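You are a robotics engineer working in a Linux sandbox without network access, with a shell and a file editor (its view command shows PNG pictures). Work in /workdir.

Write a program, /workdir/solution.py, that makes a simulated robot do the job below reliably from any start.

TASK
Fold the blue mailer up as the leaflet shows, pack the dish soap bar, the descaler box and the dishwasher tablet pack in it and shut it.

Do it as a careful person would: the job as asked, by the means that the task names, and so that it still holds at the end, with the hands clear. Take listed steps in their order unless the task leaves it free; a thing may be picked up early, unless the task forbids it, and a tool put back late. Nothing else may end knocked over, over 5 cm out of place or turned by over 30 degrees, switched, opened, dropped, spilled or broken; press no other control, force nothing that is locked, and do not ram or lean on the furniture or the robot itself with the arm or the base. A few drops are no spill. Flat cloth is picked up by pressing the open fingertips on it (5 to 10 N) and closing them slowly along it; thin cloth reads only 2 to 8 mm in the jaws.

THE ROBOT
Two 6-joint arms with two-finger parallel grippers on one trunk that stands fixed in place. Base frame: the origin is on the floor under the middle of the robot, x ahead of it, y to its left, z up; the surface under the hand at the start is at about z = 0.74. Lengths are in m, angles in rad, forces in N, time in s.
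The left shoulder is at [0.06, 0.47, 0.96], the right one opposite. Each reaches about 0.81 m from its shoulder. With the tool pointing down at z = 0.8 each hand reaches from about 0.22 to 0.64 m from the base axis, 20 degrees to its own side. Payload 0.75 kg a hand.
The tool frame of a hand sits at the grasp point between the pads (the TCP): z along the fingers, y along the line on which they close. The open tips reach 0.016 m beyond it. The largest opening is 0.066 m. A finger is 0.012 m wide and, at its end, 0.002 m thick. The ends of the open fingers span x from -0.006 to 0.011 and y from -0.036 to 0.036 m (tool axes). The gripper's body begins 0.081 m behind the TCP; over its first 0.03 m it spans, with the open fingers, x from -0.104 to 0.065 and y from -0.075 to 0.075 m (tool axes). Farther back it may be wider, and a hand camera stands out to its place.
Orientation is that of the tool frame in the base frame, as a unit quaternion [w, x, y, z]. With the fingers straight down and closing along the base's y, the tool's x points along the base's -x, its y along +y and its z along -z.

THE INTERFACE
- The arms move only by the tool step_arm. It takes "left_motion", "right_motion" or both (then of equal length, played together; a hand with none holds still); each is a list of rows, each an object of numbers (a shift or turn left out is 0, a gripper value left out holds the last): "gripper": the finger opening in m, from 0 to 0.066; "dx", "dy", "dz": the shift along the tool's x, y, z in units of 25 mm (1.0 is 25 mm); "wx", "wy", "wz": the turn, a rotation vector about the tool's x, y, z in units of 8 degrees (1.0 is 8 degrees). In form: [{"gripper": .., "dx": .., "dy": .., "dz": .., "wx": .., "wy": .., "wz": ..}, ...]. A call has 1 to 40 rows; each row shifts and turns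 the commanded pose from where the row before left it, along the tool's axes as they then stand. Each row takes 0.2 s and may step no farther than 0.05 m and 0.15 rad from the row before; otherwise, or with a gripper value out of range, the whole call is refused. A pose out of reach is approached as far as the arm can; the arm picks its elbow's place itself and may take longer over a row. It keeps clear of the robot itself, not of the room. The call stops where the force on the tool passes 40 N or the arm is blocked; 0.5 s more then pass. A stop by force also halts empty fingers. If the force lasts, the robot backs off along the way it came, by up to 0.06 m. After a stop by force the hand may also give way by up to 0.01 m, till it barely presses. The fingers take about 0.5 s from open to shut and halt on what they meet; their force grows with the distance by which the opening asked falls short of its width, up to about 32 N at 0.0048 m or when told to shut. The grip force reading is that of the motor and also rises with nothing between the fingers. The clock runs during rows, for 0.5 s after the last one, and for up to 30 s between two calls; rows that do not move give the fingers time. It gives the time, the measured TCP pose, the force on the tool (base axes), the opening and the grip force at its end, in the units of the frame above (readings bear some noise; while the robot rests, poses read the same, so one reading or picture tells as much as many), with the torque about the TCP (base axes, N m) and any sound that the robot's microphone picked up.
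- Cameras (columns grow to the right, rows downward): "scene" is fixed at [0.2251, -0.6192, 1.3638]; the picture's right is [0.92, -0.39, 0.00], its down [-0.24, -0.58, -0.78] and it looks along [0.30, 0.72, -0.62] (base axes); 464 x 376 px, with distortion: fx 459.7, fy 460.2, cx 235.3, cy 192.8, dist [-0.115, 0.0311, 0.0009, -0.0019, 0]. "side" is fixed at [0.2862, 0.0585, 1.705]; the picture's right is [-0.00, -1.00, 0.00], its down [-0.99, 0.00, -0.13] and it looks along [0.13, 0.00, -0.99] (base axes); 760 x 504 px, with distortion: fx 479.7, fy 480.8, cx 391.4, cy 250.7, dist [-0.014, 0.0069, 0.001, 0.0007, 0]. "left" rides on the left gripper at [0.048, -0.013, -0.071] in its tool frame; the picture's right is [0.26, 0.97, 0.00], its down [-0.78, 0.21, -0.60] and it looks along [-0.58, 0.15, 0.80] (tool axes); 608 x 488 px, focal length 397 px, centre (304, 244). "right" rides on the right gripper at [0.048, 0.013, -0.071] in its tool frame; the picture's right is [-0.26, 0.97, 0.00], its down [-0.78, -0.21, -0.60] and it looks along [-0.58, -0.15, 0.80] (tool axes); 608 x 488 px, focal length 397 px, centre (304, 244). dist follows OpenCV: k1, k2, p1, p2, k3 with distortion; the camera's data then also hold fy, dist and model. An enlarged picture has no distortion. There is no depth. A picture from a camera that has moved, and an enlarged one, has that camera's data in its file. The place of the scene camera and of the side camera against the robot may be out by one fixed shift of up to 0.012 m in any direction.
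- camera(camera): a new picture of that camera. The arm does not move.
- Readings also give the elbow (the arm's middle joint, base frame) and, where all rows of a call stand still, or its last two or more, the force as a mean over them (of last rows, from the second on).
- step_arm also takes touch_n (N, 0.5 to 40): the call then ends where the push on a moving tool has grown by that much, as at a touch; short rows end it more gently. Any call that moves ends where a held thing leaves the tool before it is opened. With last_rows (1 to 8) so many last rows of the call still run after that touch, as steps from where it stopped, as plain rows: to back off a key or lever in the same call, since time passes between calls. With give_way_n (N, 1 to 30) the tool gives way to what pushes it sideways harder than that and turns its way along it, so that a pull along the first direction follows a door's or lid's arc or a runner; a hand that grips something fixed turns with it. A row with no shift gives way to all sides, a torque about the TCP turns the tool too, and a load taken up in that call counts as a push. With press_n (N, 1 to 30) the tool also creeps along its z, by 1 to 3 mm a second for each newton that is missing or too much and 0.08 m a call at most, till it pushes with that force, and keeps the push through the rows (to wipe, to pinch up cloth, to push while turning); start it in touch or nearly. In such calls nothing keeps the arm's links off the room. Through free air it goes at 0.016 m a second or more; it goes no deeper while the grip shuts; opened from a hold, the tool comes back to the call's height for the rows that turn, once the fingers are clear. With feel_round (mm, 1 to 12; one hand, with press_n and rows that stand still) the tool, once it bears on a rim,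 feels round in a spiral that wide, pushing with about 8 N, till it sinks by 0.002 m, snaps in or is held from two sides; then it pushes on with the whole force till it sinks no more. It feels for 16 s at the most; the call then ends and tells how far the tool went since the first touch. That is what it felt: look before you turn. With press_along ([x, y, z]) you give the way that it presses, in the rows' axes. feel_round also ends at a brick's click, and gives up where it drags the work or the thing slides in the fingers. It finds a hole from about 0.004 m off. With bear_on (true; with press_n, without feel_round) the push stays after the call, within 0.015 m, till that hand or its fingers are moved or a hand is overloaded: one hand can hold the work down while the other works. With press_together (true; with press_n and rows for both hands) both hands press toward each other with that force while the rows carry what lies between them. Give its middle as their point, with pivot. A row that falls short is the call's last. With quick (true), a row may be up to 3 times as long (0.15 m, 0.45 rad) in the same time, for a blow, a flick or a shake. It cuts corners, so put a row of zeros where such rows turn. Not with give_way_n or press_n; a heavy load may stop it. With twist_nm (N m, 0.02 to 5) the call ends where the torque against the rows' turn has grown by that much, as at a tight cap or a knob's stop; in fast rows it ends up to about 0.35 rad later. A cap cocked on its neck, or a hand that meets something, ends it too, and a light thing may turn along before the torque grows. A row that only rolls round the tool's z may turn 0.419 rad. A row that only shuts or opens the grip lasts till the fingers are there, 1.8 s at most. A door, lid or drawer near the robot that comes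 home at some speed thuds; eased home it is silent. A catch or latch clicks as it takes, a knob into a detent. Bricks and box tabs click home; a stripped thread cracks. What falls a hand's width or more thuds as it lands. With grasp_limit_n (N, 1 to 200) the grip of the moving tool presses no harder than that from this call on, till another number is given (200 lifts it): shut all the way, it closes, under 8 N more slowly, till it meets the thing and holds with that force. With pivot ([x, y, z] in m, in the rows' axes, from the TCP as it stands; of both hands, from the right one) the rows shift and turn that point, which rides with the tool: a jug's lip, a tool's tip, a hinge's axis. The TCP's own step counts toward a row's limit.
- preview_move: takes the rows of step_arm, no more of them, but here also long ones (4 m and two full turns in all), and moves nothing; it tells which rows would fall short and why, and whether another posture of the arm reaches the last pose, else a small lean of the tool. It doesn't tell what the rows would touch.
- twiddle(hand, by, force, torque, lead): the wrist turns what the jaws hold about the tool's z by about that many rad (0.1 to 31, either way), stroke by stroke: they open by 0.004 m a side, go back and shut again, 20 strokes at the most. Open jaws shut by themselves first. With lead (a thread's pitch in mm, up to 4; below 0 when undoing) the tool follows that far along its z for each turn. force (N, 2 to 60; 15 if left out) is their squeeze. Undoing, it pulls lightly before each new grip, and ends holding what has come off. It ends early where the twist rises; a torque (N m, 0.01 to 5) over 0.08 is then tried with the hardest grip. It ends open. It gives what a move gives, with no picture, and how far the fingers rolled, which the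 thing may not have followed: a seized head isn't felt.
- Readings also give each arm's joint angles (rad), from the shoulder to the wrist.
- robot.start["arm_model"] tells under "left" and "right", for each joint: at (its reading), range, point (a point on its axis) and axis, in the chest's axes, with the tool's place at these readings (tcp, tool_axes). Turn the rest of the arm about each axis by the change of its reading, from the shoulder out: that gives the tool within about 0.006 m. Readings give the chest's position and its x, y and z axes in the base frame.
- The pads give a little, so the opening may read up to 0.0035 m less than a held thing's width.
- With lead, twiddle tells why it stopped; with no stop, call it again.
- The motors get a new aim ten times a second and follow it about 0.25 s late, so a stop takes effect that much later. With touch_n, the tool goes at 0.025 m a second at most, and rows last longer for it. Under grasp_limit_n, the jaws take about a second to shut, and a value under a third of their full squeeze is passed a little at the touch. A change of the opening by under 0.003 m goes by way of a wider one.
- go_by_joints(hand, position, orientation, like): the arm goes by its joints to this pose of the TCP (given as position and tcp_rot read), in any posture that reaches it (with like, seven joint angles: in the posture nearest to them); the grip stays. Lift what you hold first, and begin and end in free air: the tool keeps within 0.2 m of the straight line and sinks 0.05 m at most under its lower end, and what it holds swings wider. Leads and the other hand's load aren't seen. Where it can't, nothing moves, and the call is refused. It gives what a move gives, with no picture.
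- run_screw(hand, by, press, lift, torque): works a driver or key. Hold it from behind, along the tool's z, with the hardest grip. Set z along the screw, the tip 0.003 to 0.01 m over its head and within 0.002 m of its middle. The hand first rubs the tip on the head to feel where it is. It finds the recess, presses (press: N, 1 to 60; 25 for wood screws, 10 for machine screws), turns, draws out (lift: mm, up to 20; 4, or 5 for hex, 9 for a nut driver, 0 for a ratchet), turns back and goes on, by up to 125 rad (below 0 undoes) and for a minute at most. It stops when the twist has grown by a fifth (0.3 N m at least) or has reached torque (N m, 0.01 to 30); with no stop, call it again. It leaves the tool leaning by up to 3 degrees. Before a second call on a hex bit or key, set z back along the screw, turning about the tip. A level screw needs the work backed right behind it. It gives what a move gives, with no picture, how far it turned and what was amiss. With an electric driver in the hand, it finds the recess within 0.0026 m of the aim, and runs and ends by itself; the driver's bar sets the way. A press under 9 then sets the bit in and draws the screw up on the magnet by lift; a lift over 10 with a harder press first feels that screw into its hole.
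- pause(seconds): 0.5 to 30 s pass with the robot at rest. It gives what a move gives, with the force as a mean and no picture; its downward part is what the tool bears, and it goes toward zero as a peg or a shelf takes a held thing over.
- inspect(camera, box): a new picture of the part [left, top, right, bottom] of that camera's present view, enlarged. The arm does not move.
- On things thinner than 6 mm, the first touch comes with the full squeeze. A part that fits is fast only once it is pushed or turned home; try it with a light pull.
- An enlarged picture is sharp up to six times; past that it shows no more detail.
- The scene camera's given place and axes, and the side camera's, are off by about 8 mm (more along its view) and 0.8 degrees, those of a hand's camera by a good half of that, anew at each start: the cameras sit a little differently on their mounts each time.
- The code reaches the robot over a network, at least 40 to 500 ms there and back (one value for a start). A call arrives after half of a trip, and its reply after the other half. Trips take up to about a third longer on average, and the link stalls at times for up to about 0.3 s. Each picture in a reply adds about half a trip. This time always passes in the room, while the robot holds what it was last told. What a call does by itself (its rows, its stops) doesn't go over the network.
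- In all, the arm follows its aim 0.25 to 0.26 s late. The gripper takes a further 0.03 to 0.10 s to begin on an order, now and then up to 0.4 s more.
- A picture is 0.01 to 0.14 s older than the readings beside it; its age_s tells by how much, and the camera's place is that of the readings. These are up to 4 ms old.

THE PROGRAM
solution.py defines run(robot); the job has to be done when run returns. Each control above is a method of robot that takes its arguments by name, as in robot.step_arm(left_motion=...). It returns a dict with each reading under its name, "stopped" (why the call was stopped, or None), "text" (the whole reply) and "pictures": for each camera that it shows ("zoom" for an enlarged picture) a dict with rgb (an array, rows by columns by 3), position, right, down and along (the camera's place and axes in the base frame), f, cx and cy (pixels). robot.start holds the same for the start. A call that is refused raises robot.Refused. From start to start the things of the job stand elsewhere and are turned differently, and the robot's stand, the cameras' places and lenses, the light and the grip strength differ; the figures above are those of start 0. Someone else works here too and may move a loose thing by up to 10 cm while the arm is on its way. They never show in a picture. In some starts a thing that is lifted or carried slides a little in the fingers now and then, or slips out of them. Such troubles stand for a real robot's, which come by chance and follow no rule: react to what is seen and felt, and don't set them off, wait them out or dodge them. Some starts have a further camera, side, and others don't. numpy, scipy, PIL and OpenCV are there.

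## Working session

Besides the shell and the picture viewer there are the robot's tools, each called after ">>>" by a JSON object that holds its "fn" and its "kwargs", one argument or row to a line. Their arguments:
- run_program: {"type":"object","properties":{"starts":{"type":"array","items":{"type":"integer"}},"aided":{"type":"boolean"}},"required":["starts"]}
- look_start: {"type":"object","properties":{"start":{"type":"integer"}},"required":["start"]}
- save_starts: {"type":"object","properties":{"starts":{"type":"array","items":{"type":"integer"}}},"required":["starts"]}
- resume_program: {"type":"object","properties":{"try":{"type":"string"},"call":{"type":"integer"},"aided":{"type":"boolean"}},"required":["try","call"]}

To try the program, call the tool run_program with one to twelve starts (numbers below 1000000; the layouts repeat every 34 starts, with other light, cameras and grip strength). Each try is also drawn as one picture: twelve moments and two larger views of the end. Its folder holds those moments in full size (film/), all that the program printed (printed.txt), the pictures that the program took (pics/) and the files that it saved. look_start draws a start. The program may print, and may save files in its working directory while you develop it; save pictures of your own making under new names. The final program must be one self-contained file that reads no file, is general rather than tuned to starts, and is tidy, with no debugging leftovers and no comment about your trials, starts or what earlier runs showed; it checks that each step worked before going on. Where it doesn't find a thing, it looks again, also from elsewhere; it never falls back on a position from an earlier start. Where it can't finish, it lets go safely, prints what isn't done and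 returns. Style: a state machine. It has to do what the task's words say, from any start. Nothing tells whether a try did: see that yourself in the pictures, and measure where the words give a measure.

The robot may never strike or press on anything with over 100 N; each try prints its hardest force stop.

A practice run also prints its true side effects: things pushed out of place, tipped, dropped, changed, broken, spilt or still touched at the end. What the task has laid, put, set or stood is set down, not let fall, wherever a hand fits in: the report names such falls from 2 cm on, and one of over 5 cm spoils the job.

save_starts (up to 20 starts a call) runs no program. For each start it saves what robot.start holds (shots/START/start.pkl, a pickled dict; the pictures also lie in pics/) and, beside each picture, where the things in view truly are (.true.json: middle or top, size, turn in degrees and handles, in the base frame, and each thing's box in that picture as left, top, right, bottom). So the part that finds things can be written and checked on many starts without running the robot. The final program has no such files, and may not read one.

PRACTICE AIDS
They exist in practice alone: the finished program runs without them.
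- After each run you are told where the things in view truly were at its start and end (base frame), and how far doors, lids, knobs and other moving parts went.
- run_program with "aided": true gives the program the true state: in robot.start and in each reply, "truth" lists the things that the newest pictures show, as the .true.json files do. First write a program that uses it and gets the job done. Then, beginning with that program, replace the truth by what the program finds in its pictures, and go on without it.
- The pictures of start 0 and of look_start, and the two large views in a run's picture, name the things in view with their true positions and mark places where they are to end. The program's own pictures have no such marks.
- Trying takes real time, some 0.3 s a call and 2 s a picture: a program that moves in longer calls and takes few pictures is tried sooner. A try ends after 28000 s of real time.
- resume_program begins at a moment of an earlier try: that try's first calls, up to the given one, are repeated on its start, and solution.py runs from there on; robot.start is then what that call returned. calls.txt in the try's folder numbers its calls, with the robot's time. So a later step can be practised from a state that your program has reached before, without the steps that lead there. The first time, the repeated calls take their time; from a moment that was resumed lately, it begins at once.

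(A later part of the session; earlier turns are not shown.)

>>> {"fn": "run_program", "kwargs": {
  "starts": [0,6,22,21,12],
  "aided": true
}}

```text
start 0: the program ran to its end; ended at 558 s after 378 calls; force stops 1, the hardest at 41 N; side effects: none; picture: runs/069_start0/film.png
truly, at the start (base frame, m): blue mailer middle [0.348, -0.039, 0.741], turned -71.0 degrees; dish soap bar middle [0.389, 0.256, 0.749], turned -152.0 degrees; blue mailer inside top [0.352, -0.038, 0.743], turned -71.0 degrees; descaler box middle [0.56, 0.254, 0.748], turned -131.0 degrees; dishwasher tablet pack middle [0.512, -0.218, 0.748], turned -144.0 degrees; blue mailer left back ear middle [0.386, 0.08, 0.741], turned to 0.0 degrees (shut 90.0, open 0.0); vent tube middle [0.422, 0.375, 0.8], turned -90.0 degrees; blue mailer left inner wall middle [0.287, 0.134, 0.741], turned to -0.0 degrees (shut 90.0, open 0.0); blue mailer left lid wing middle [0.459, 0.1, 0.741], turned to 0.0 degrees (shut 90.0, open 0.0); blue mailer left wall top middle [0.298, 0.102, 0.741], turned to -0.0 degrees (shut 90.0, open 0.0); blue mailer left outer wall middle [0.31, 0.069, 0.741], turned to -0.0 degrees (shut 90.0, open 0.0); vent tube middle [0.492, 0.375, 0.8], turned -90.0 degrees; blue mailer back wall middle [0.421, -0.014, 0.741], turned to -0.0 degrees (shut 90.0, open 0.0); blue mailer lid middle [0.492, 0.011, 0.741], turned to -0.0 degrees (shut 90.0, open 0.0); blue mailer left front ear middle [0.244, 0.03, 0.741], turned to -0.0 degrees (shut 90.0, open 0.0); blue mailer front wall middle [0.275, -0.065, 0.741], turned to 0.0 degrees (shut 90.0, open 0.0)
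truly, at the end (base frame, m): blue mailer middle [0.331, -0.004, 0.742], turned -105.0 degrees; dish soap bar middle [0.359, 0.284, 0.749], turned -180.0 degrees; blue mailer inside top [0.335, -0.005, 0.743], turned -105.0 degrees; descaler box middle [0.582, 0.257, 0.748], turned -180.0 degrees; dishwasher tablet pack middle [0.523, -0.27, 0.748], turned -150.0 degrees; blue mailer left inner wall middle [0.38, 0.173, 0.742], turned to -0.5 degrees (shut 90.0, open 0.0); blue mailer left wall top middle [0.371, 0.141, 0.742], turned to 1.2 degrees (shut 90.0, open 0.0); blue mailer left outer wall middle [0.362, 0.107, 0.742], turned to -0.0 degrees (shut 90.0, open 0.0); blue mailer left back ear middle [0.416, 0.076, 0.768], turned to -9.4 degrees (shut 90.0, open 0.0); blue mailer left lid wing middle [0.442, 0.064, 0.838], turned to 0.0 degrees (shut 90.0, open 0.0); blue mailer left front ear middle [0.29, 0.111, 0.759], turned to 0.0 degrees (shut 90.0, open 0.0); blue mailer right front ear middle [0.24, -0.082, 0.762], turned to 13.8 degrees (shut 90.0, open 0.0); blue mailer right lid wing middle [0.392, -0.119, 0.838], turned to -1.4 degrees (shut 90.0, open 0.0); blue mailer back wall middle [0.387, -0.019, 0.771], turned to 66.6 degrees (shut 90.0, open 0.0); blue mailer right wall top middle [0.292, -0.148, 0.742], turned to 0.5 degrees (shut 90.0, open 0.0); blue mailer lid middle [0.417, -0.027, 0.839], turned to -1.5 degrees (shut 90.0, open 0.0)
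truly, parts that move: blue mailer left back ear turns from 90 (shut) to 0 (open) degrees: 0 at the start, -32.8 to 0.3 on the way, -9.4 at the end; blue mailer left inner wall turns from 90 (shut) to 0 (open) degrees: -0 at the start, -1.5 to -0 on the way, -0.5 at the end; blue mailer left lid wing turns from 90 (shut) to 0 (open) degrees: 0 at the start, 0 to 0.1 on the way, 0 at the end; blue mailer left wall top turns from 90 (shut) to 0 (open) degrees: -0 at the start, -0 to 2.1 on the way, 1.2 at the end; blue mailer left outer wall turns from 90 (shut) to 0 (open) degrees: -0 at the start, -0.3 to 2.2 on the way, -0 at the end; blue mailer back wall turns from 90 (shut) to 0 (open) degrees: -0 at the start, -0 to 150.1 on the way, 66.6 at the end; blue mailer lid turns from 90 (shut) to 0 (open) degrees: -0 at the start, -4.2 to 7.2 on the way, -1.5 at the end; blue mailer left front ear turns from 90 (shut) to 0 (open) degrees: -0 at the start, -0 to 0.1 on the way, 0 at the end
survey table #0   cal [3, 6, 1, 1] 349 -39 19 true 348 -39 19
lay blank straight #30      ok 364 -13 2  
calibrate #97   cal [12, 14, 2, 2] 366 -13 2 true 364 -13 2
lift front wall #157      ok 365 -13 2  fr47 rfe14
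lift back wall #192      ok 365 -12 2  ba30 fr47 rbe14 rfe14
stand back wall up #228      ok 292 -18 -25  ba87 fr47 lbe-13 rbe-13 rfe14
stand front wall up #282    STOP 292 step:1317/stand_front_wall:1573/hold:1465/bring_to:1460/drag:1434 stopped in row 2 (right hand): the force on the tool passed its limit at 41 N (the readings are from after the stop); the commanded pose is now the measured one
stand the front wall up: a move was stopped: stopped in row 2 (right hand): the force on the tool passed its limit at 41 N (the readings are from after the stop); the commanded pose is now the measured one
     FAILED 293 -19 -20  ba79 fr47 lbe-13 rbe-13 rfe14
stand front wall up #304      FAILED 331 -3 -16  ba66 fr35 lbe-9 rbe-9 rfe14
Not done: stand the front wall up, fold the right ears in, raise the right wall, lock the right wall, fold the left ears in, raise the left wall, lock the left wall, set the box down, pack the descaler box, pack the tablet pack, pack the soap bar, fold the left wing, fold the right wing, shut the lid
calls 378 time 557.5

start 6: the program ran to its end; ended at 432 s after 239 calls; force stops 1, the hardest at 40 N; side effects: none; picture: runs/069_start6/film.png
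truly, at the start (base frame, m): blue mailer middle [0.365, -0.029, 0.741], turned -127.0 degrees; dish soap bar middle [0.316, 0.228, 0.749], turned 21.0 degrees; blue mailer inside top [0.368, -0.032, 0.743], turned -127.0 degrees; descaler box middle [0.515, 0.229, 0.748], turned -91.0 degrees; dishwasher tablet pack middle [0.52, -0.316, 0.748], turned -39.0 degrees; blue mailer left front ear middle [0.365, 0.096, 0.741], turned to -0.0 degrees (shut 90.0, open 0.0); blue mailer front wall middle [0.304, 0.017, 0.741], turned to 0.0 degrees (shut 90.0, open 0.0); blue mailer left outer wall middle [0.434, 0.063, 0.741], turned to -0.0 degrees (shut 90.0, open 0.0); blue mailer left wall top middle [0.455, 0.091, 0.741], turned to -0.0 degrees (shut 90.0, open 0.0); blue mailer left inner wall middle [0.476, 0.118, 0.741], turned to -0.0 degrees (shut 90.0, open 0.0); blue mailer left back ear middle [0.485, 0.005, 0.741], turned to 0.0 degrees (shut 90.0, open 0.0); vent tube middle [0.422, 0.375, 0.8], turned -90.0 degrees; blue mailer right front ear middle [0.245, -0.063, 0.741], turned to -0.0 degrees (shut 90.0, open 0.0); blue mailer back wall middle [0.427, -0.076, 0.741], turned to -0.0 degrees (shut 90.0, open 0.0); blue mailer right outer wall middle [0.296, -0.121, 0.741], turned to -0.0 degrees (shut 90.0, open 0.0); blue mailer right wall top middle [0.275, -0.149, 0.741], turned to -0.0 degrees (shut 90.0, open 0.0)
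truly, at the end (base frame, m): blue mailer middle [0.335, 0.011, 0.742], turned -91.0 degrees; dish soap bar middle [0.333, 0.284, 0.749], turned 0.0 degrees; blue mailer inside top [0.339, 0.011, 0.743], turned -91.0 degrees; descaler box middle [0.57, 0.267, 0.748], turned -151.0 degrees; dishwasher tablet pack middle [0.52, -0.316, 0.748], turned -39.0 degrees; blue mailer back wall middle [0.412, 0.01, 0.742], turned to 0.0 degrees (shut 90.0, open 0.0); blue mailer front wall middle [0.258, 0.012, 0.742], turned to 1.1 degrees (shut 90.0, open 0.0); blue mailer left outer wall middle [0.337, 0.126, 0.742], turned to 0.2 degrees (shut 90.0, open 0.0); blue mailer left back ear middle [0.412, 0.109, 0.742], turned to 0.0 degrees (shut 90.0, open 0.0); blue mailer left front ear middle [0.261, 0.111, 0.742], turned to 0.3 degrees (shut 90.0, open 0.0); blue mailer left wall top middle [0.337, 0.161, 0.742], turned to 0.5 degrees (shut 90.0, open 0.0); blue mailer right outer wall middle [0.334, -0.104, 0.742], turned to 0.3 degrees (shut 90.0, open 0.0); blue mailer right front ear middle [0.259, -0.085, 0.751], turned to 28.4 degrees (shut 90.0, open 0.0); blue mailer right back ear middle [0.409, -0.09, 0.742], turned to 0.1 degrees (shut 90.0, open 0.0); blue mailer lid middle [0.488, 0.009, 0.742], turned to -0.0 degrees (shut 90.0, open 0.0); blue mailer left inner wall middle [0.338, 0.195, 0.742], turned to -0.0 degrees (shut 90.0, open 0.0)
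truly, parts that move: blue mailer left front ear turns from 90 (shut) to 0 (open) degrees: -0 at the start, -0 to 0.3 on the way, 0.3 at the end; blue mailer front wall turns from 90 (shut) to 0 (open) degrees: 0 at the start, -0.2 to 6.1 on the way, 1.1 at the end; blue mailer left outer wall turns from 90 (shut) to 0 (open) degrees: -0 at the start, -0.1 to 0.2 on the way, 0.2 at the end; blue mailer left wall top turns from 90 (shut) to 0 (open) degrees: -0 at the start, -0 to 0.8 on the way, 0.5 at the end; blue mailer left inner wall turns from 90 (shut) to 0 (open) degrees: -0 at the start, -0 to -0 on the way, -0 at the end; blue mailer left back ear turns from 90 (shut) to 0 (open) degrees: 0 at the start, 0 to 0 on the way, 0 at the end; blue mailer right front ear turns from 90 (shut) to 0 (open) degrees: -0 at the start, -0 to 34.9 on the way, 28.4 at the end; blue mailer back wall turns from 90 (shut) to 0 (open) degrees: -0 at the start, -0 to -0 on the way, 0 at the end
survey table #0   cal [3, 6, 0, 1] 362 -28 -37 true 365 -29 -37
lay blank straight #30      FAILED 359 4 -8  
lay blank straight #83      ok 350 8 -1  
calibrate #109   cal [11, 14, 2, 2] 349 9 -1 true 350 8 -1
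lift front wall #167    STOP 179 step:1317/lift_wall:1523/get_under_ear:1509 stopped in row 2 (right hand): the force on the tool passed its limit at 40 N (the readings are from after the stop); the commanded pose is now the measured one
lift the front wall: a move was stopped: stopped in row 2 (right hand): the force on the tool passed its limit at 40 N (the readings are from after the stop); the commanded pose is now the measured one
     FAILED 338 9 -1  
lift front wall #191      FAILED 339 9 -1  rfe28
Not done: lift the front wall, lift the back wall, stand the back wall up, stand the front wall up, fold the right ears in, raise the right wall, lock the right wall, fold the left ears in, raise the left wall, lock the left wall, set the box down, pack the descaler box, pack the tablet pack, pack the soap bar, fold the left wing, fold the right wing, shut the lid
calls 239 time 429.7

start 22: the program ran to its end; ended at 592 s after 413 calls; force stops 0; side effects: none; picture: runs/069_start22/film.png
truly, at the start (base frame, m): blue mailer middle [0.305, 0.025, 0.741], turned -91.0 degrees; dish soap bar middle [0.287, 0.337, 0.749], turned -31.0 degrees; blue mailer inside top [0.309, 0.025, 0.743], turned -91.0 degrees; descaler box middle [0.521, 0.192, 0.748], turned -110.0 degrees; dishwasher tablet pack middle [0.476, -0.189, 0.748], turned -54.0 degrees; vent tube middle [0.442, 0.425, 0.8], turned -90.0 degrees; vent tube middle [0.372, 0.425, 0.8], turned -90.0 degrees; vent tube middle [0.512, 0.425, 0.8], turned -90.0 degrees; blue mailer right wall top middle [0.303, -0.125, 0.741], turned to -0.0 degrees (shut 90.0, open 0.0); blue mailer right outer wall middle [0.304, -0.09, 0.741], turned to -0.0 degrees (shut 90.0, open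 0.0); blue mailer right back ear middle [0.379, -0.075, 0.741], turned to 0.0 degrees (shut 90.0, open 0.0); blue mailer right inner wall middle [0.303, -0.159, 0.741], turned to -0.0 degrees (shut 90.0, open 0.0); blue mailer right front ear middle [0.229, -0.074, 0.741], turned to -0.0 degrees (shut 90.0, open 0.0); blue mailer right lid wing middle [0.456, -0.071, 0.741], turned to 0.0 degrees (shut 90.0, open 0.0); blue mailer back wall middle [0.382, 0.024, 0.741], turned to -0.0 degrees (shut 90.0, open 0.0); blue mailer front wall middle [0.228, 0.026, 0.741], turned to 0.0 degrees (shut 90.0, open 0.0)
truly, at the end (base frame, m): blue mailer middle [0.336, 0.006, 0.742], turned -98.0 degrees; dish soap bar middle [0.287, 0.337, 0.749], turned -31.0 degrees; blue mailer inside top [0.34, 0.005, 0.743], turned -98.0 degrees; descaler box middle [0.524, 0.301, 0.748], turned 179.0 degrees; dishwasher tablet pack middle [0.481, -0.303, 0.748], turned 0.0 degrees; blue mailer left inner wall middle [0.36, 0.188, 0.742], turned to -0.2 degrees (shut 90.0, open 0.0); blue mailer left wall top middle [0.356, 0.154, 0.742], turned to 1.3 degrees (shut 90.0, open 0.0); blue mailer left outer wall middle [0.351, 0.12, 0.742], turned to -0.0 degrees (shut 90.0, open 0.0); blue mailer left back ear middle [0.405, 0.096, 0.77], turned to -22.3 degrees (shut 90.0, open 0.0); blue mailer left lid wing middle [0.431, 0.089, 0.835], turned to 0.1 degrees (shut 90.0, open 0.0); blue mailer left front ear middle [0.278, 0.114, 0.756], turned to 0.1 degrees (shut 90.0, open 0.0); blue mailer right front ear middle [0.253, -0.083, 0.759], turned to 13.0 degrees (shut 90.0, open 0.0); blue mailer right lid wing middle [0.407, -0.099, 0.833], turned to -5.5 degrees (shut 90.0, open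 0.0); blue mailer right wall top middle [0.316, -0.143, 0.742], turned to 1.1 degrees (shut 90.0, open 0.0); blue mailer right outer wall middle [0.32, -0.108, 0.742], turned to 0.0 degrees (shut 90.0, open 0.0); blue mailer back wall middle [0.384, -0.001, 0.773], turned to 83.6 degrees (shut 90.0, open 0.0)
truly, parts that move: blue mailer right wall top turns from 90 (shut) to 0 (open) degrees: -0 at the start, -0 to 1.2 on the way, 1.1 at the end; blue mailer right outer wall turns from 90 (shut) to 0 (open) degrees: -0 at the start, -0.4 to 0.7 on the way, 0 at the end; blue mailer right back ear turns from 90 (shut) to 0 (open) degrees: 0 at the start, -47.8 to 35.8 on the way, -22.3 at the end; blue mailer right inner wall turns from 90 (shut) to 0 (open) degrees: -0 at the start, -0 to 0.5 on the way, 0.3 at the end; blue mailer right front ear turns from 90 (shut) to 0 (open) degrees: -0 at the start, -0.1 to 30.1 on the way, 13 at the end; blue mailer right lid wing turns from 90 (shut) to 0 (open) degrees: 0 at the start, -18.3 to 1.9 on the way, -5.5 at the end; blue mailer back wall turns from 90 (shut) to 0 (open) degrees: -0 at the start, -0 to 154.3 on the way, 83.6 at the end; blue mailer front wall turns from 90 (shut) to 0 (open) degrees: 0 at the start, 0 to 85.2 on the way, 28 at the end
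survey table #0   cal [4, 3, 1, 1] 303 26 -1 true 305 25 -1
lay blank straight #30      ok 347 7 0  
calibrate #83   cal [13, 14, 2, 2] 346 7 -0 true 347 7 0
lift front wall #145      ok 349 8 0  fr47 rfe13
lift back wall #180      ok 348 7 0  ba30 fr46 rbe14 rfe13
stand back wall up #218      ok 295 1 -20  ba90 lbe-22 rbe-22 rfe13
stand front wall up #272      FAILED 307 26 -19  ba88 fr35 lbe-22 rbe-22 rfe13
stand front wall up #337      FAILED 334 8 -8  ba85 fr28 lbe-22 li-39 rbe-22 rfe13 rw-6
Not done: stand the front wall up, fold the right ears in, raise the right wall, lock the right wall, fold the left ears in, raise the left wall, lock the left wall, set the box down, pack the descaler box, pack the tablet pack, pack the soap bar, fold the left wing, fold the right wing, shut the lid
calls 413 time 591.2

start 21: the program ran to its end; ended at 1085 s after 685 calls; force stops 1, the hardest at 44 N; side effects: none; picture: runs/069_start21/film.png
truly, at the start (base frame, m): blue mailer middle [0.367, 0.008, 0.741], turned -118.0 degrees; dish soap bar middle [0.337, 0.281, 0.749], turned 41.0 degrees; blue mailer inside top [0.37, 0.006, 0.743], turned -118.0 degrees; descaler box middle [0.596, 0.146, 0.748], turned 53.0 degrees; dishwasher tablet pack middle [0.356, -0.287, 0.748], turned 165.0 degrees; blue mailer left front ear middle [0.347, 0.131, 0.741], turned to -0.0 degrees (shut 90.0, open 0.0); blue mailer left wall top middle [0.437, 0.14, 0.741], turned to -0.0 degrees (shut 90.0, open 0.0); blue mailer left inner wall middle [0.453, 0.17, 0.741], turned to -0.0 degrees (shut 90.0, open 0.0); blue mailer left outer wall middle [0.42, 0.11, 0.741], turned to -0.0 degrees (shut 90.0, open 0.0); blue mailer front wall middle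 [0.299, 0.044, 0.741], turned to 0.0 degrees (shut 90.0, open 0.0); blue mailer left back ear middle [0.48, 0.061, 0.741], turned to 0.0 degrees (shut 90.0, open 0.0); vent tube middle [0.422, 0.425, 0.8], turned -90.0 degrees; vent tube middle [0.492, 0.425, 0.8], turned -90.0 degrees; blue mailer back wall middle [0.435, -0.028, 0.741], turned to -0.0 degrees (shut 90.0, open 0.0); blue mailer right wall top middle [0.297, -0.125, 0.741], turned to -0.0 degrees (shut 90.0, open 0.0); blue mailer right outer wall middle [0.313, -0.094, 0.741], turned to -0.0 degrees (shut 90.0, open 0.0)
truly, at the end (base frame, m): blue mailer middle [0.306, -0.016, 0.741], turned -91.0 degrees; dish soap bar middle [0.314, -0.015, 0.769], turned -2.0 degrees; blue mailer inside top [0.31, -0.016, 0.743], turned -91.0 degrees; descaler box middle [0.315, 0.023, 0.751], turned -5.0 degrees; dishwasher tablet pack middle [0.313, -0.04, 0.751], turned 178.0 degrees; blue mailer tuck flap middle [0.364, -0.017, 0.913], turned to -0.4 degrees (shut 90.0, open 0.0); blue mailer left lid wing middle [0.352, 0.056, 0.839], turned to 88.6 degrees (shut 90.0, open 0.0); blue mailer right wall top middle [0.304, -0.096, 0.805], turned to 81.6 degrees (shut 90.0, open 0.0); blue mailer lid middle [0.373, -0.018, 0.842], turned to 32.2 degrees (shut 90.0, open 0.0); blue mailer right front ear middle [0.278, -0.096, 0.772], turned to 89.3 degrees (shut 90.0, open 0.0); blue mailer right lid wing middle [0.364, -0.111, 0.84], turned to 18.4 degrees (shut 90.0, open 0.0); blue mailer right outer wall middle [0.304, -0.1, 0.773], turned to 89.6 degrees (shut 90.0, open 0.0); blue mailer right inner wall middle [0.305, -0.092, 0.775], turned to 97.7 degrees (shut 90.0, open 0.0); blue mailer left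 wall top middle [0.308, 0.064, 0.805], turned to 81.8 degrees (shut 90.0, open 0.0); blue mailer right back ear middle [0.345, -0.097, 0.777], turned to 89.2 degrees (shut 90.0, open 0.0); blue mailer left back ear middle [0.348, 0.063, 0.777], turned to 89.2 degrees (shut 90.0, open 0.0)
truly, parts that move: blue mailer left front ear turns from 90 (shut) to 0 (open) degrees: -0 at the start, -55.1 to 137.5 on the way, 89.3 at the end; blue mailer left wall top turns from 90 (shut) to 0 (open) degrees: -0 at the start, -0 to 99.8 on the way, 81.8 at the end; blue mailer left inner wall turns from 90 (shut) to 0 (open) degrees: -0 at the start, -1.5 to 111 on the way, 97.5 at the end; blue mailer left outer wall turns from 90 (shut) to 0 (open) degrees: -0 at the start, -0.3 to 90.4 on the way, 89.6 at the end; blue mailer front wall turns from 90 (shut) to 0 (open) degrees: 0 at the start, 0 to 157 on the way, 87.9 at the end; blue mailer left back ear turns from 90 (shut) to 0 (open) degrees: 0 at the start, -41.4 to 132.7 on the way, 89.2 at the end; blue mailer back wall turns from 90 (shut) to 0 (open) degrees: -0 at the start, -0 to 152.5 on the way, 65 at the end; blue mailer right wall top turns from 90 (shut) to 0 (open) degrees: -0 at the start, -0 to 99.8 on the way, 81.6 at the end
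survey table #0   cal [4, 5, 1, 1] 369 6 -28 true 367 8 -28
lay blank straight #30      FAILED 359 -1 -5  
lay blank straight #67      ok 355 1 -1  
calibrate #93   cal [13, 14, 2, 2] 358 0 -1 true 355 1 -1
lift front wall #155      ok 354 2 -1  fr47 rfe13
lift back wall #191      ok 355 4 -1  ba30 fr47 rbe14 rfe13
stand back wall up #227      ok 298 0 -22  ba89 fr47 lbe-18 rbe-18 rfe13
stand front wall up #281    STOP 292 step:1317/stand_front_wall:1573/hold:1465/bring_to:1460/drag:1434 stopped in row 2 (right hand): the force on the tool passed its limit at 44 N (the readings are from after the stop); the commanded pose is now the measured one
stand the front wall up: a move was stopped: stopped in row 2 (right hand): the force on the tool passed its limit at 44 N (the readings are from after the stop); the commanded pose is now the measured one
     FAILED 294 -3 -16  ba72 fr46 lbe-14 li15 rbe-14 rfe13
stand front wall up #304      ok 347 6 -4  ba64 fr89 lbe-12 lfe-28 li32 rfe-28 rw3
fold right ears in #368      ok 362 11 -1  ba71 fr88 lbe-12 lfe-22 li32 rfe78 rw3
raise right wall #414      ok 364 13 -1  ba79 fr89 lbe-12 lfe-21 li34 rfe82 rt26 rw3
lock right wall #431    heard 437 step:1317/lock_side:1653 click
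     ok 367 12 0  ba65 fr88 lbe-12 lfe-21 li27 rfe89 ri98 rt81 rw9
fold left ears in #446      ok 359 -11 1 t1 ba65 fr88 lbe71 lfe74 li27 rbe89 rfe89 ri98 ro90 rt81 rw9
raise left wall #492      ok 359 -15 1  ba65 fr88 lfe83 lt26 li27 rbe89 rfe89 ri98 ro90 rt81 rw9
lock left wall #505    heard 511 step:1317/lock_side:1653 click
     ok 361 -14 0  ba65 fr88 lfe89 li98 lt81 li27 rbe89 rfe89 ri98 ro90 rt81
set box down #520 pack descaler box #520      ok 361 -14 1  ba65 fr88 lbe89 lfe89 li98 lo90 lt81 li27 rt82
pack tablet pack #555      ok 359 -12 0  ba65 fr88 li27 rbe89 rfe89 ri98 ro90 rt82 rw9
pack soap bar #578      ok 356 -14 1  ba65 fr88 lbe89 lfe89 li98 lo90 lt81 li27 rt82
fold left wing #601      ok 328 -22 1 t9 lbe89 lfe89 li98 lo90 lt82 lw89 li38 rbe89 ri98 rt82 rw9 tu-3
fold right wing #631      FAILED 308 -16 -2 t6 ba65 lbe89 lfe89 li98 lo90 lt82 lw89 li42 rfe89 ri98 ro90 rt82 rw14 tu-10
fold right wing #663      FAILED 307 -16 -1 t7 ba65 lbe89 lfe89 li98 lo90 lt82 lw89 li42 rfe89 ro90 rt82 rw18 tu-9
Not done: fold the right wing, shut the lid
calls 685 time 1084.6

start 12: the program ran to its end; ended at 891 s after 502 calls; force stops 1, the hardest at 40 N; side effects: none; picture: runs/069_start12/film.png
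truly, at the start (base frame, m): blue mailer middle [0.27, -0.037, 0.741], turned -90.0 degrees; dish soap bar middle [0.407, 0.175, 0.749], turned 123.0 degrees; blue mailer inside top [0.274, -0.037, 0.743], turned -90.0 degrees; descaler box middle [0.278, 0.285, 0.748], turned 27.0 degrees; dishwasher tablet pack middle [0.544, -0.233, 0.748], turned -39.0 degrees; blue mailer right back ear middle [0.345, -0.137, 0.741], turned to 0.0 degrees (shut 90.0, open 0.0); blue mailer right lid wing middle [0.421, -0.133, 0.741], turned to 0.0 degrees (shut 90.0, open 0.0); vent tube middle [0.372, 0.325, 0.8], turned -90.0 degrees; vent tube middle [0.442, 0.325, 0.8], turned -90.0 degrees; blue mailer right wall top middle [0.269, -0.187, 0.741], turned to -0.0 degrees (shut 90.0, open 0.0); blue mailer right outer wall middle [0.269, -0.152, 0.741], turned to -0.0 degrees (shut 90.0, open 0.0); blue mailer right inner wall middle [0.269, -0.221, 0.741], turned to -0.0 degrees (shut 90.0, open 0.0); blue mailer back wall middle [0.348, -0.037, 0.741], turned to -0.0 degrees (shut 90.0, open 0.0); blue mailer lid middle [0.423, -0.038, 0.741], turned to -0.0 degrees (shut 90.0, open 0.0); vent tube middle [0.512, 0.325, 0.8], turned -90.0 degrees; blue mailer tuck flap middle [0.494, -0.039, 0.741], turned to -0.0 degrees (shut 90.0, open 0.0)
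truly, at the end (base frame, m): blue mailer middle [0.365, 0.003, 0.741], turned -92.0 degrees; dish soap bar middle [0.453, 0.224, 0.749], turned 91.0 degrees; blue mailer inside top [0.369, 0.003, 0.743], turned -92.0 degrees; descaler box middle [0.278, 0.285, 0.748], turned 27.0 degrees; dishwasher tablet pack middle [0.576, -0.274, 0.748], turned 0.0 degrees; blue mailer left front ear middle [0.314, 0.103, 0.771], turned to -23.8 degrees (shut 90.0, open 0.0); blue mailer front wall middle [0.319, 0.004, 0.773], turned to 88.6 degrees (shut 90.0, open 0.0); blue mailer left outer wall middle [0.369, 0.118, 0.742], turned to 0.4 degrees (shut 90.0, open 0.0); blue mailer left lid wing middle [0.453, 0.095, 0.835], turned to 0.1 degrees (shut 90.0, open 0.0); blue mailer left back ear middle [0.429, 0.098, 0.769], turned to -32.2 degrees (shut 90.0, open 0.0); blue mailer left wall top middle [0.37, 0.153, 0.742], turned to 1.0 degrees (shut 90.0, open 0.0); blue mailer back wall middle [0.416, 0.002, 0.773], turned to 80.9 degrees (shut 90.0, open 0.0); blue mailer lid middle [0.451, 0.001, 0.836], turned to -34.3 degrees (shut 90.0, open 0.0); blue mailer left inner wall middle [0.37, 0.187, 0.743], turned to 1.1 degrees (shut 90.0, open 0.0); blue mailer right front ear middle [0.336, -0.082, 0.772], turned to 72.8 degrees (shut 90.0, open 0.0); blue mailer right lid wing middle [0.45, -0.094, 0.833], turned to -7.4 degrees (shut 90.0, open 0.0)
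truly, parts that move: blue mailer right back ear turns from 90 (shut) to 0 (open) degrees: 0 at the start, -66.9 to 132.5 on the way, 72.2 at the end; blue mailer right lid wing turns from 90 (shut) to 0 (open) degrees: 0 at the start, -22.6 to 1.4 on the way, -7.4 at the end; blue mailer right wall top turns from 90 (shut) to 0 (open) degrees: -0 at the start, -0 to 29 on the way, 17.4 at the end; blue mailer right outer wall turns from 90 (shut) to 0 (open) degrees: -0 at the start, -0.1 to 26 on the way, 5.9 at the end; blue mailer right inner wall turns from 90 (shut) to 0 (open) degrees: -0 at the start, -1.2 to 14.3 on the way, -0.5 at the end; blue mailer back wall turns from 90 (shut) to 0 (open) degrees: -0 at the start, -0 to 159.8 on the way, 80.9 at the end; blue mailer lid turns from 90 (shut) to 0 (open) degrees: -0 at the start, -36.2 to 7.4 on the way, -34.3 at the end; blue mailer tuck flap turns from 90 (shut) to 0 (open) degrees: -0 at the start, -1.3 to -0 on the way, -1.1 at the end
survey table #0   cal [3, 5, 1, 1] 266 -36 -0 true 270 -37 0
lay blank straight #30      ok 357 -72 -1  
calibrate #82   cal [12, 14, 2, 2] 352 -70 -1 true 357 -72 -1
lift front wall #142    STOP 154 step:1317/lift_wall:1523/get_under_ear:1509 stopped in row 2 (right hand): the force on the tool passed its limit at 40 N (the readings are from after the stop); the commanded pose is now the measured one
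lift the front wall: a move was stopped: stopped in row 2 (right hand): the force on the tool passed its limit at 40 N (the readings are from after the stop); the commanded pose is now the measured one
     FAILED 350 -70 0  
lift front wall #166      ok 351 -68 0  fr47 rfe16
lift back wall #203      ok 350 -65 1  ba30 fr47 rbe16 rfe16
stand back wall up #241      ok 288 -6 -22  ba93 fr46 lbe-33 rbe-33 rfe15
stand front wall up #321      ok 343 15 -3  ba88 fr92 lbe-33 lfe-32 li-36 rfe-32 rw-8
fold right ears in #386      ok 370 5 0  ba81 fr89 lbe-33 lfe-27 li-35 rbe72 rfe73 rw-8
raise right wall #432      ok 371 9 1  ba82 fr89 lbe-32 lfe-24 li-35 rbe72 rfe73 rt17 rw-7
lock right wall #449      FAILED 368 5 -1  ba81 fr88 lbe-32 lfe-24 li-35 rbe72 rfe73 rt17 rw-7
lock right wall #470      FAILED 365 3 -2  ba81 fr89 lbe-32 lfe-24 li-34 rbe72 rfe73 rt17 rw-7
Not done: lock the right wall, fold the left ears in, raise the left wall, lock the left wall, set the box down, pack the descaler box, pack the tablet pack, pack the soap bar, fold the left wing, fold the right wing, shut the lid
calls 502 time 888.6
```

```bash
cd /workdir; ls; ls dev dev/final tools; wc -l dev/final/*.py; ls runs | tail -12
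```

```text
dev
pics
runs
shots
solution.py
start0
tmp
tools
dev:
aid.py
arm.py
base.py
e1.py
e10.py
e11.py
e12.py
e13.py
e14.py
e15.py
e16.py
e17.py
e18.py
e19.py
e2.py
e20.py
e21.py
e22.py
e23.py
e24.py
e25.py
e26.py
e27.py
e28.py
e29.py
e3.py
e30.py
e31.py
e32.py
e4.py
e5.py
e6.py
e7.py
e8.py
e9.py
final
harness.py
kin.py
model.py
none.py
probe.py
second.py
shape.py
t.py
x.py

dev/final:
10_geometry.py
20_arm.py
30_mailer.py
40_view.py
50_calibration.py
55_items.py
60_room.py
70_body.py
75_poses.py
80_worker.py
90_job.py

tools:
build.py
des.py
dry.py
env.sh
ev.py
fl.py
geo.py
lg.py
lib.py
mk.py
mock.py
mont.py
ov.py
plot.py
pr.sh
show.py
  124 dev/final/10_geometry.py
  189 dev/final/20_arm.py
  122 dev/final/30_mailer.py
  144 dev/final/40_view.py
   81 dev/final/50_calibration.py
   64 dev/final/55_items.py
   55 dev/final/60_room.py
  105 dev/final/70_body.py
  206 dev/final/75_poses.py
  171 dev/final/80_worker.py
  613 dev/final/90_job.py
 1874 total
066_start22
067_start0
067_start22
067_start6
068_start0
068_start22
068_start6
069_start0
069_start12
069_start21
069_start22
069_start6
```

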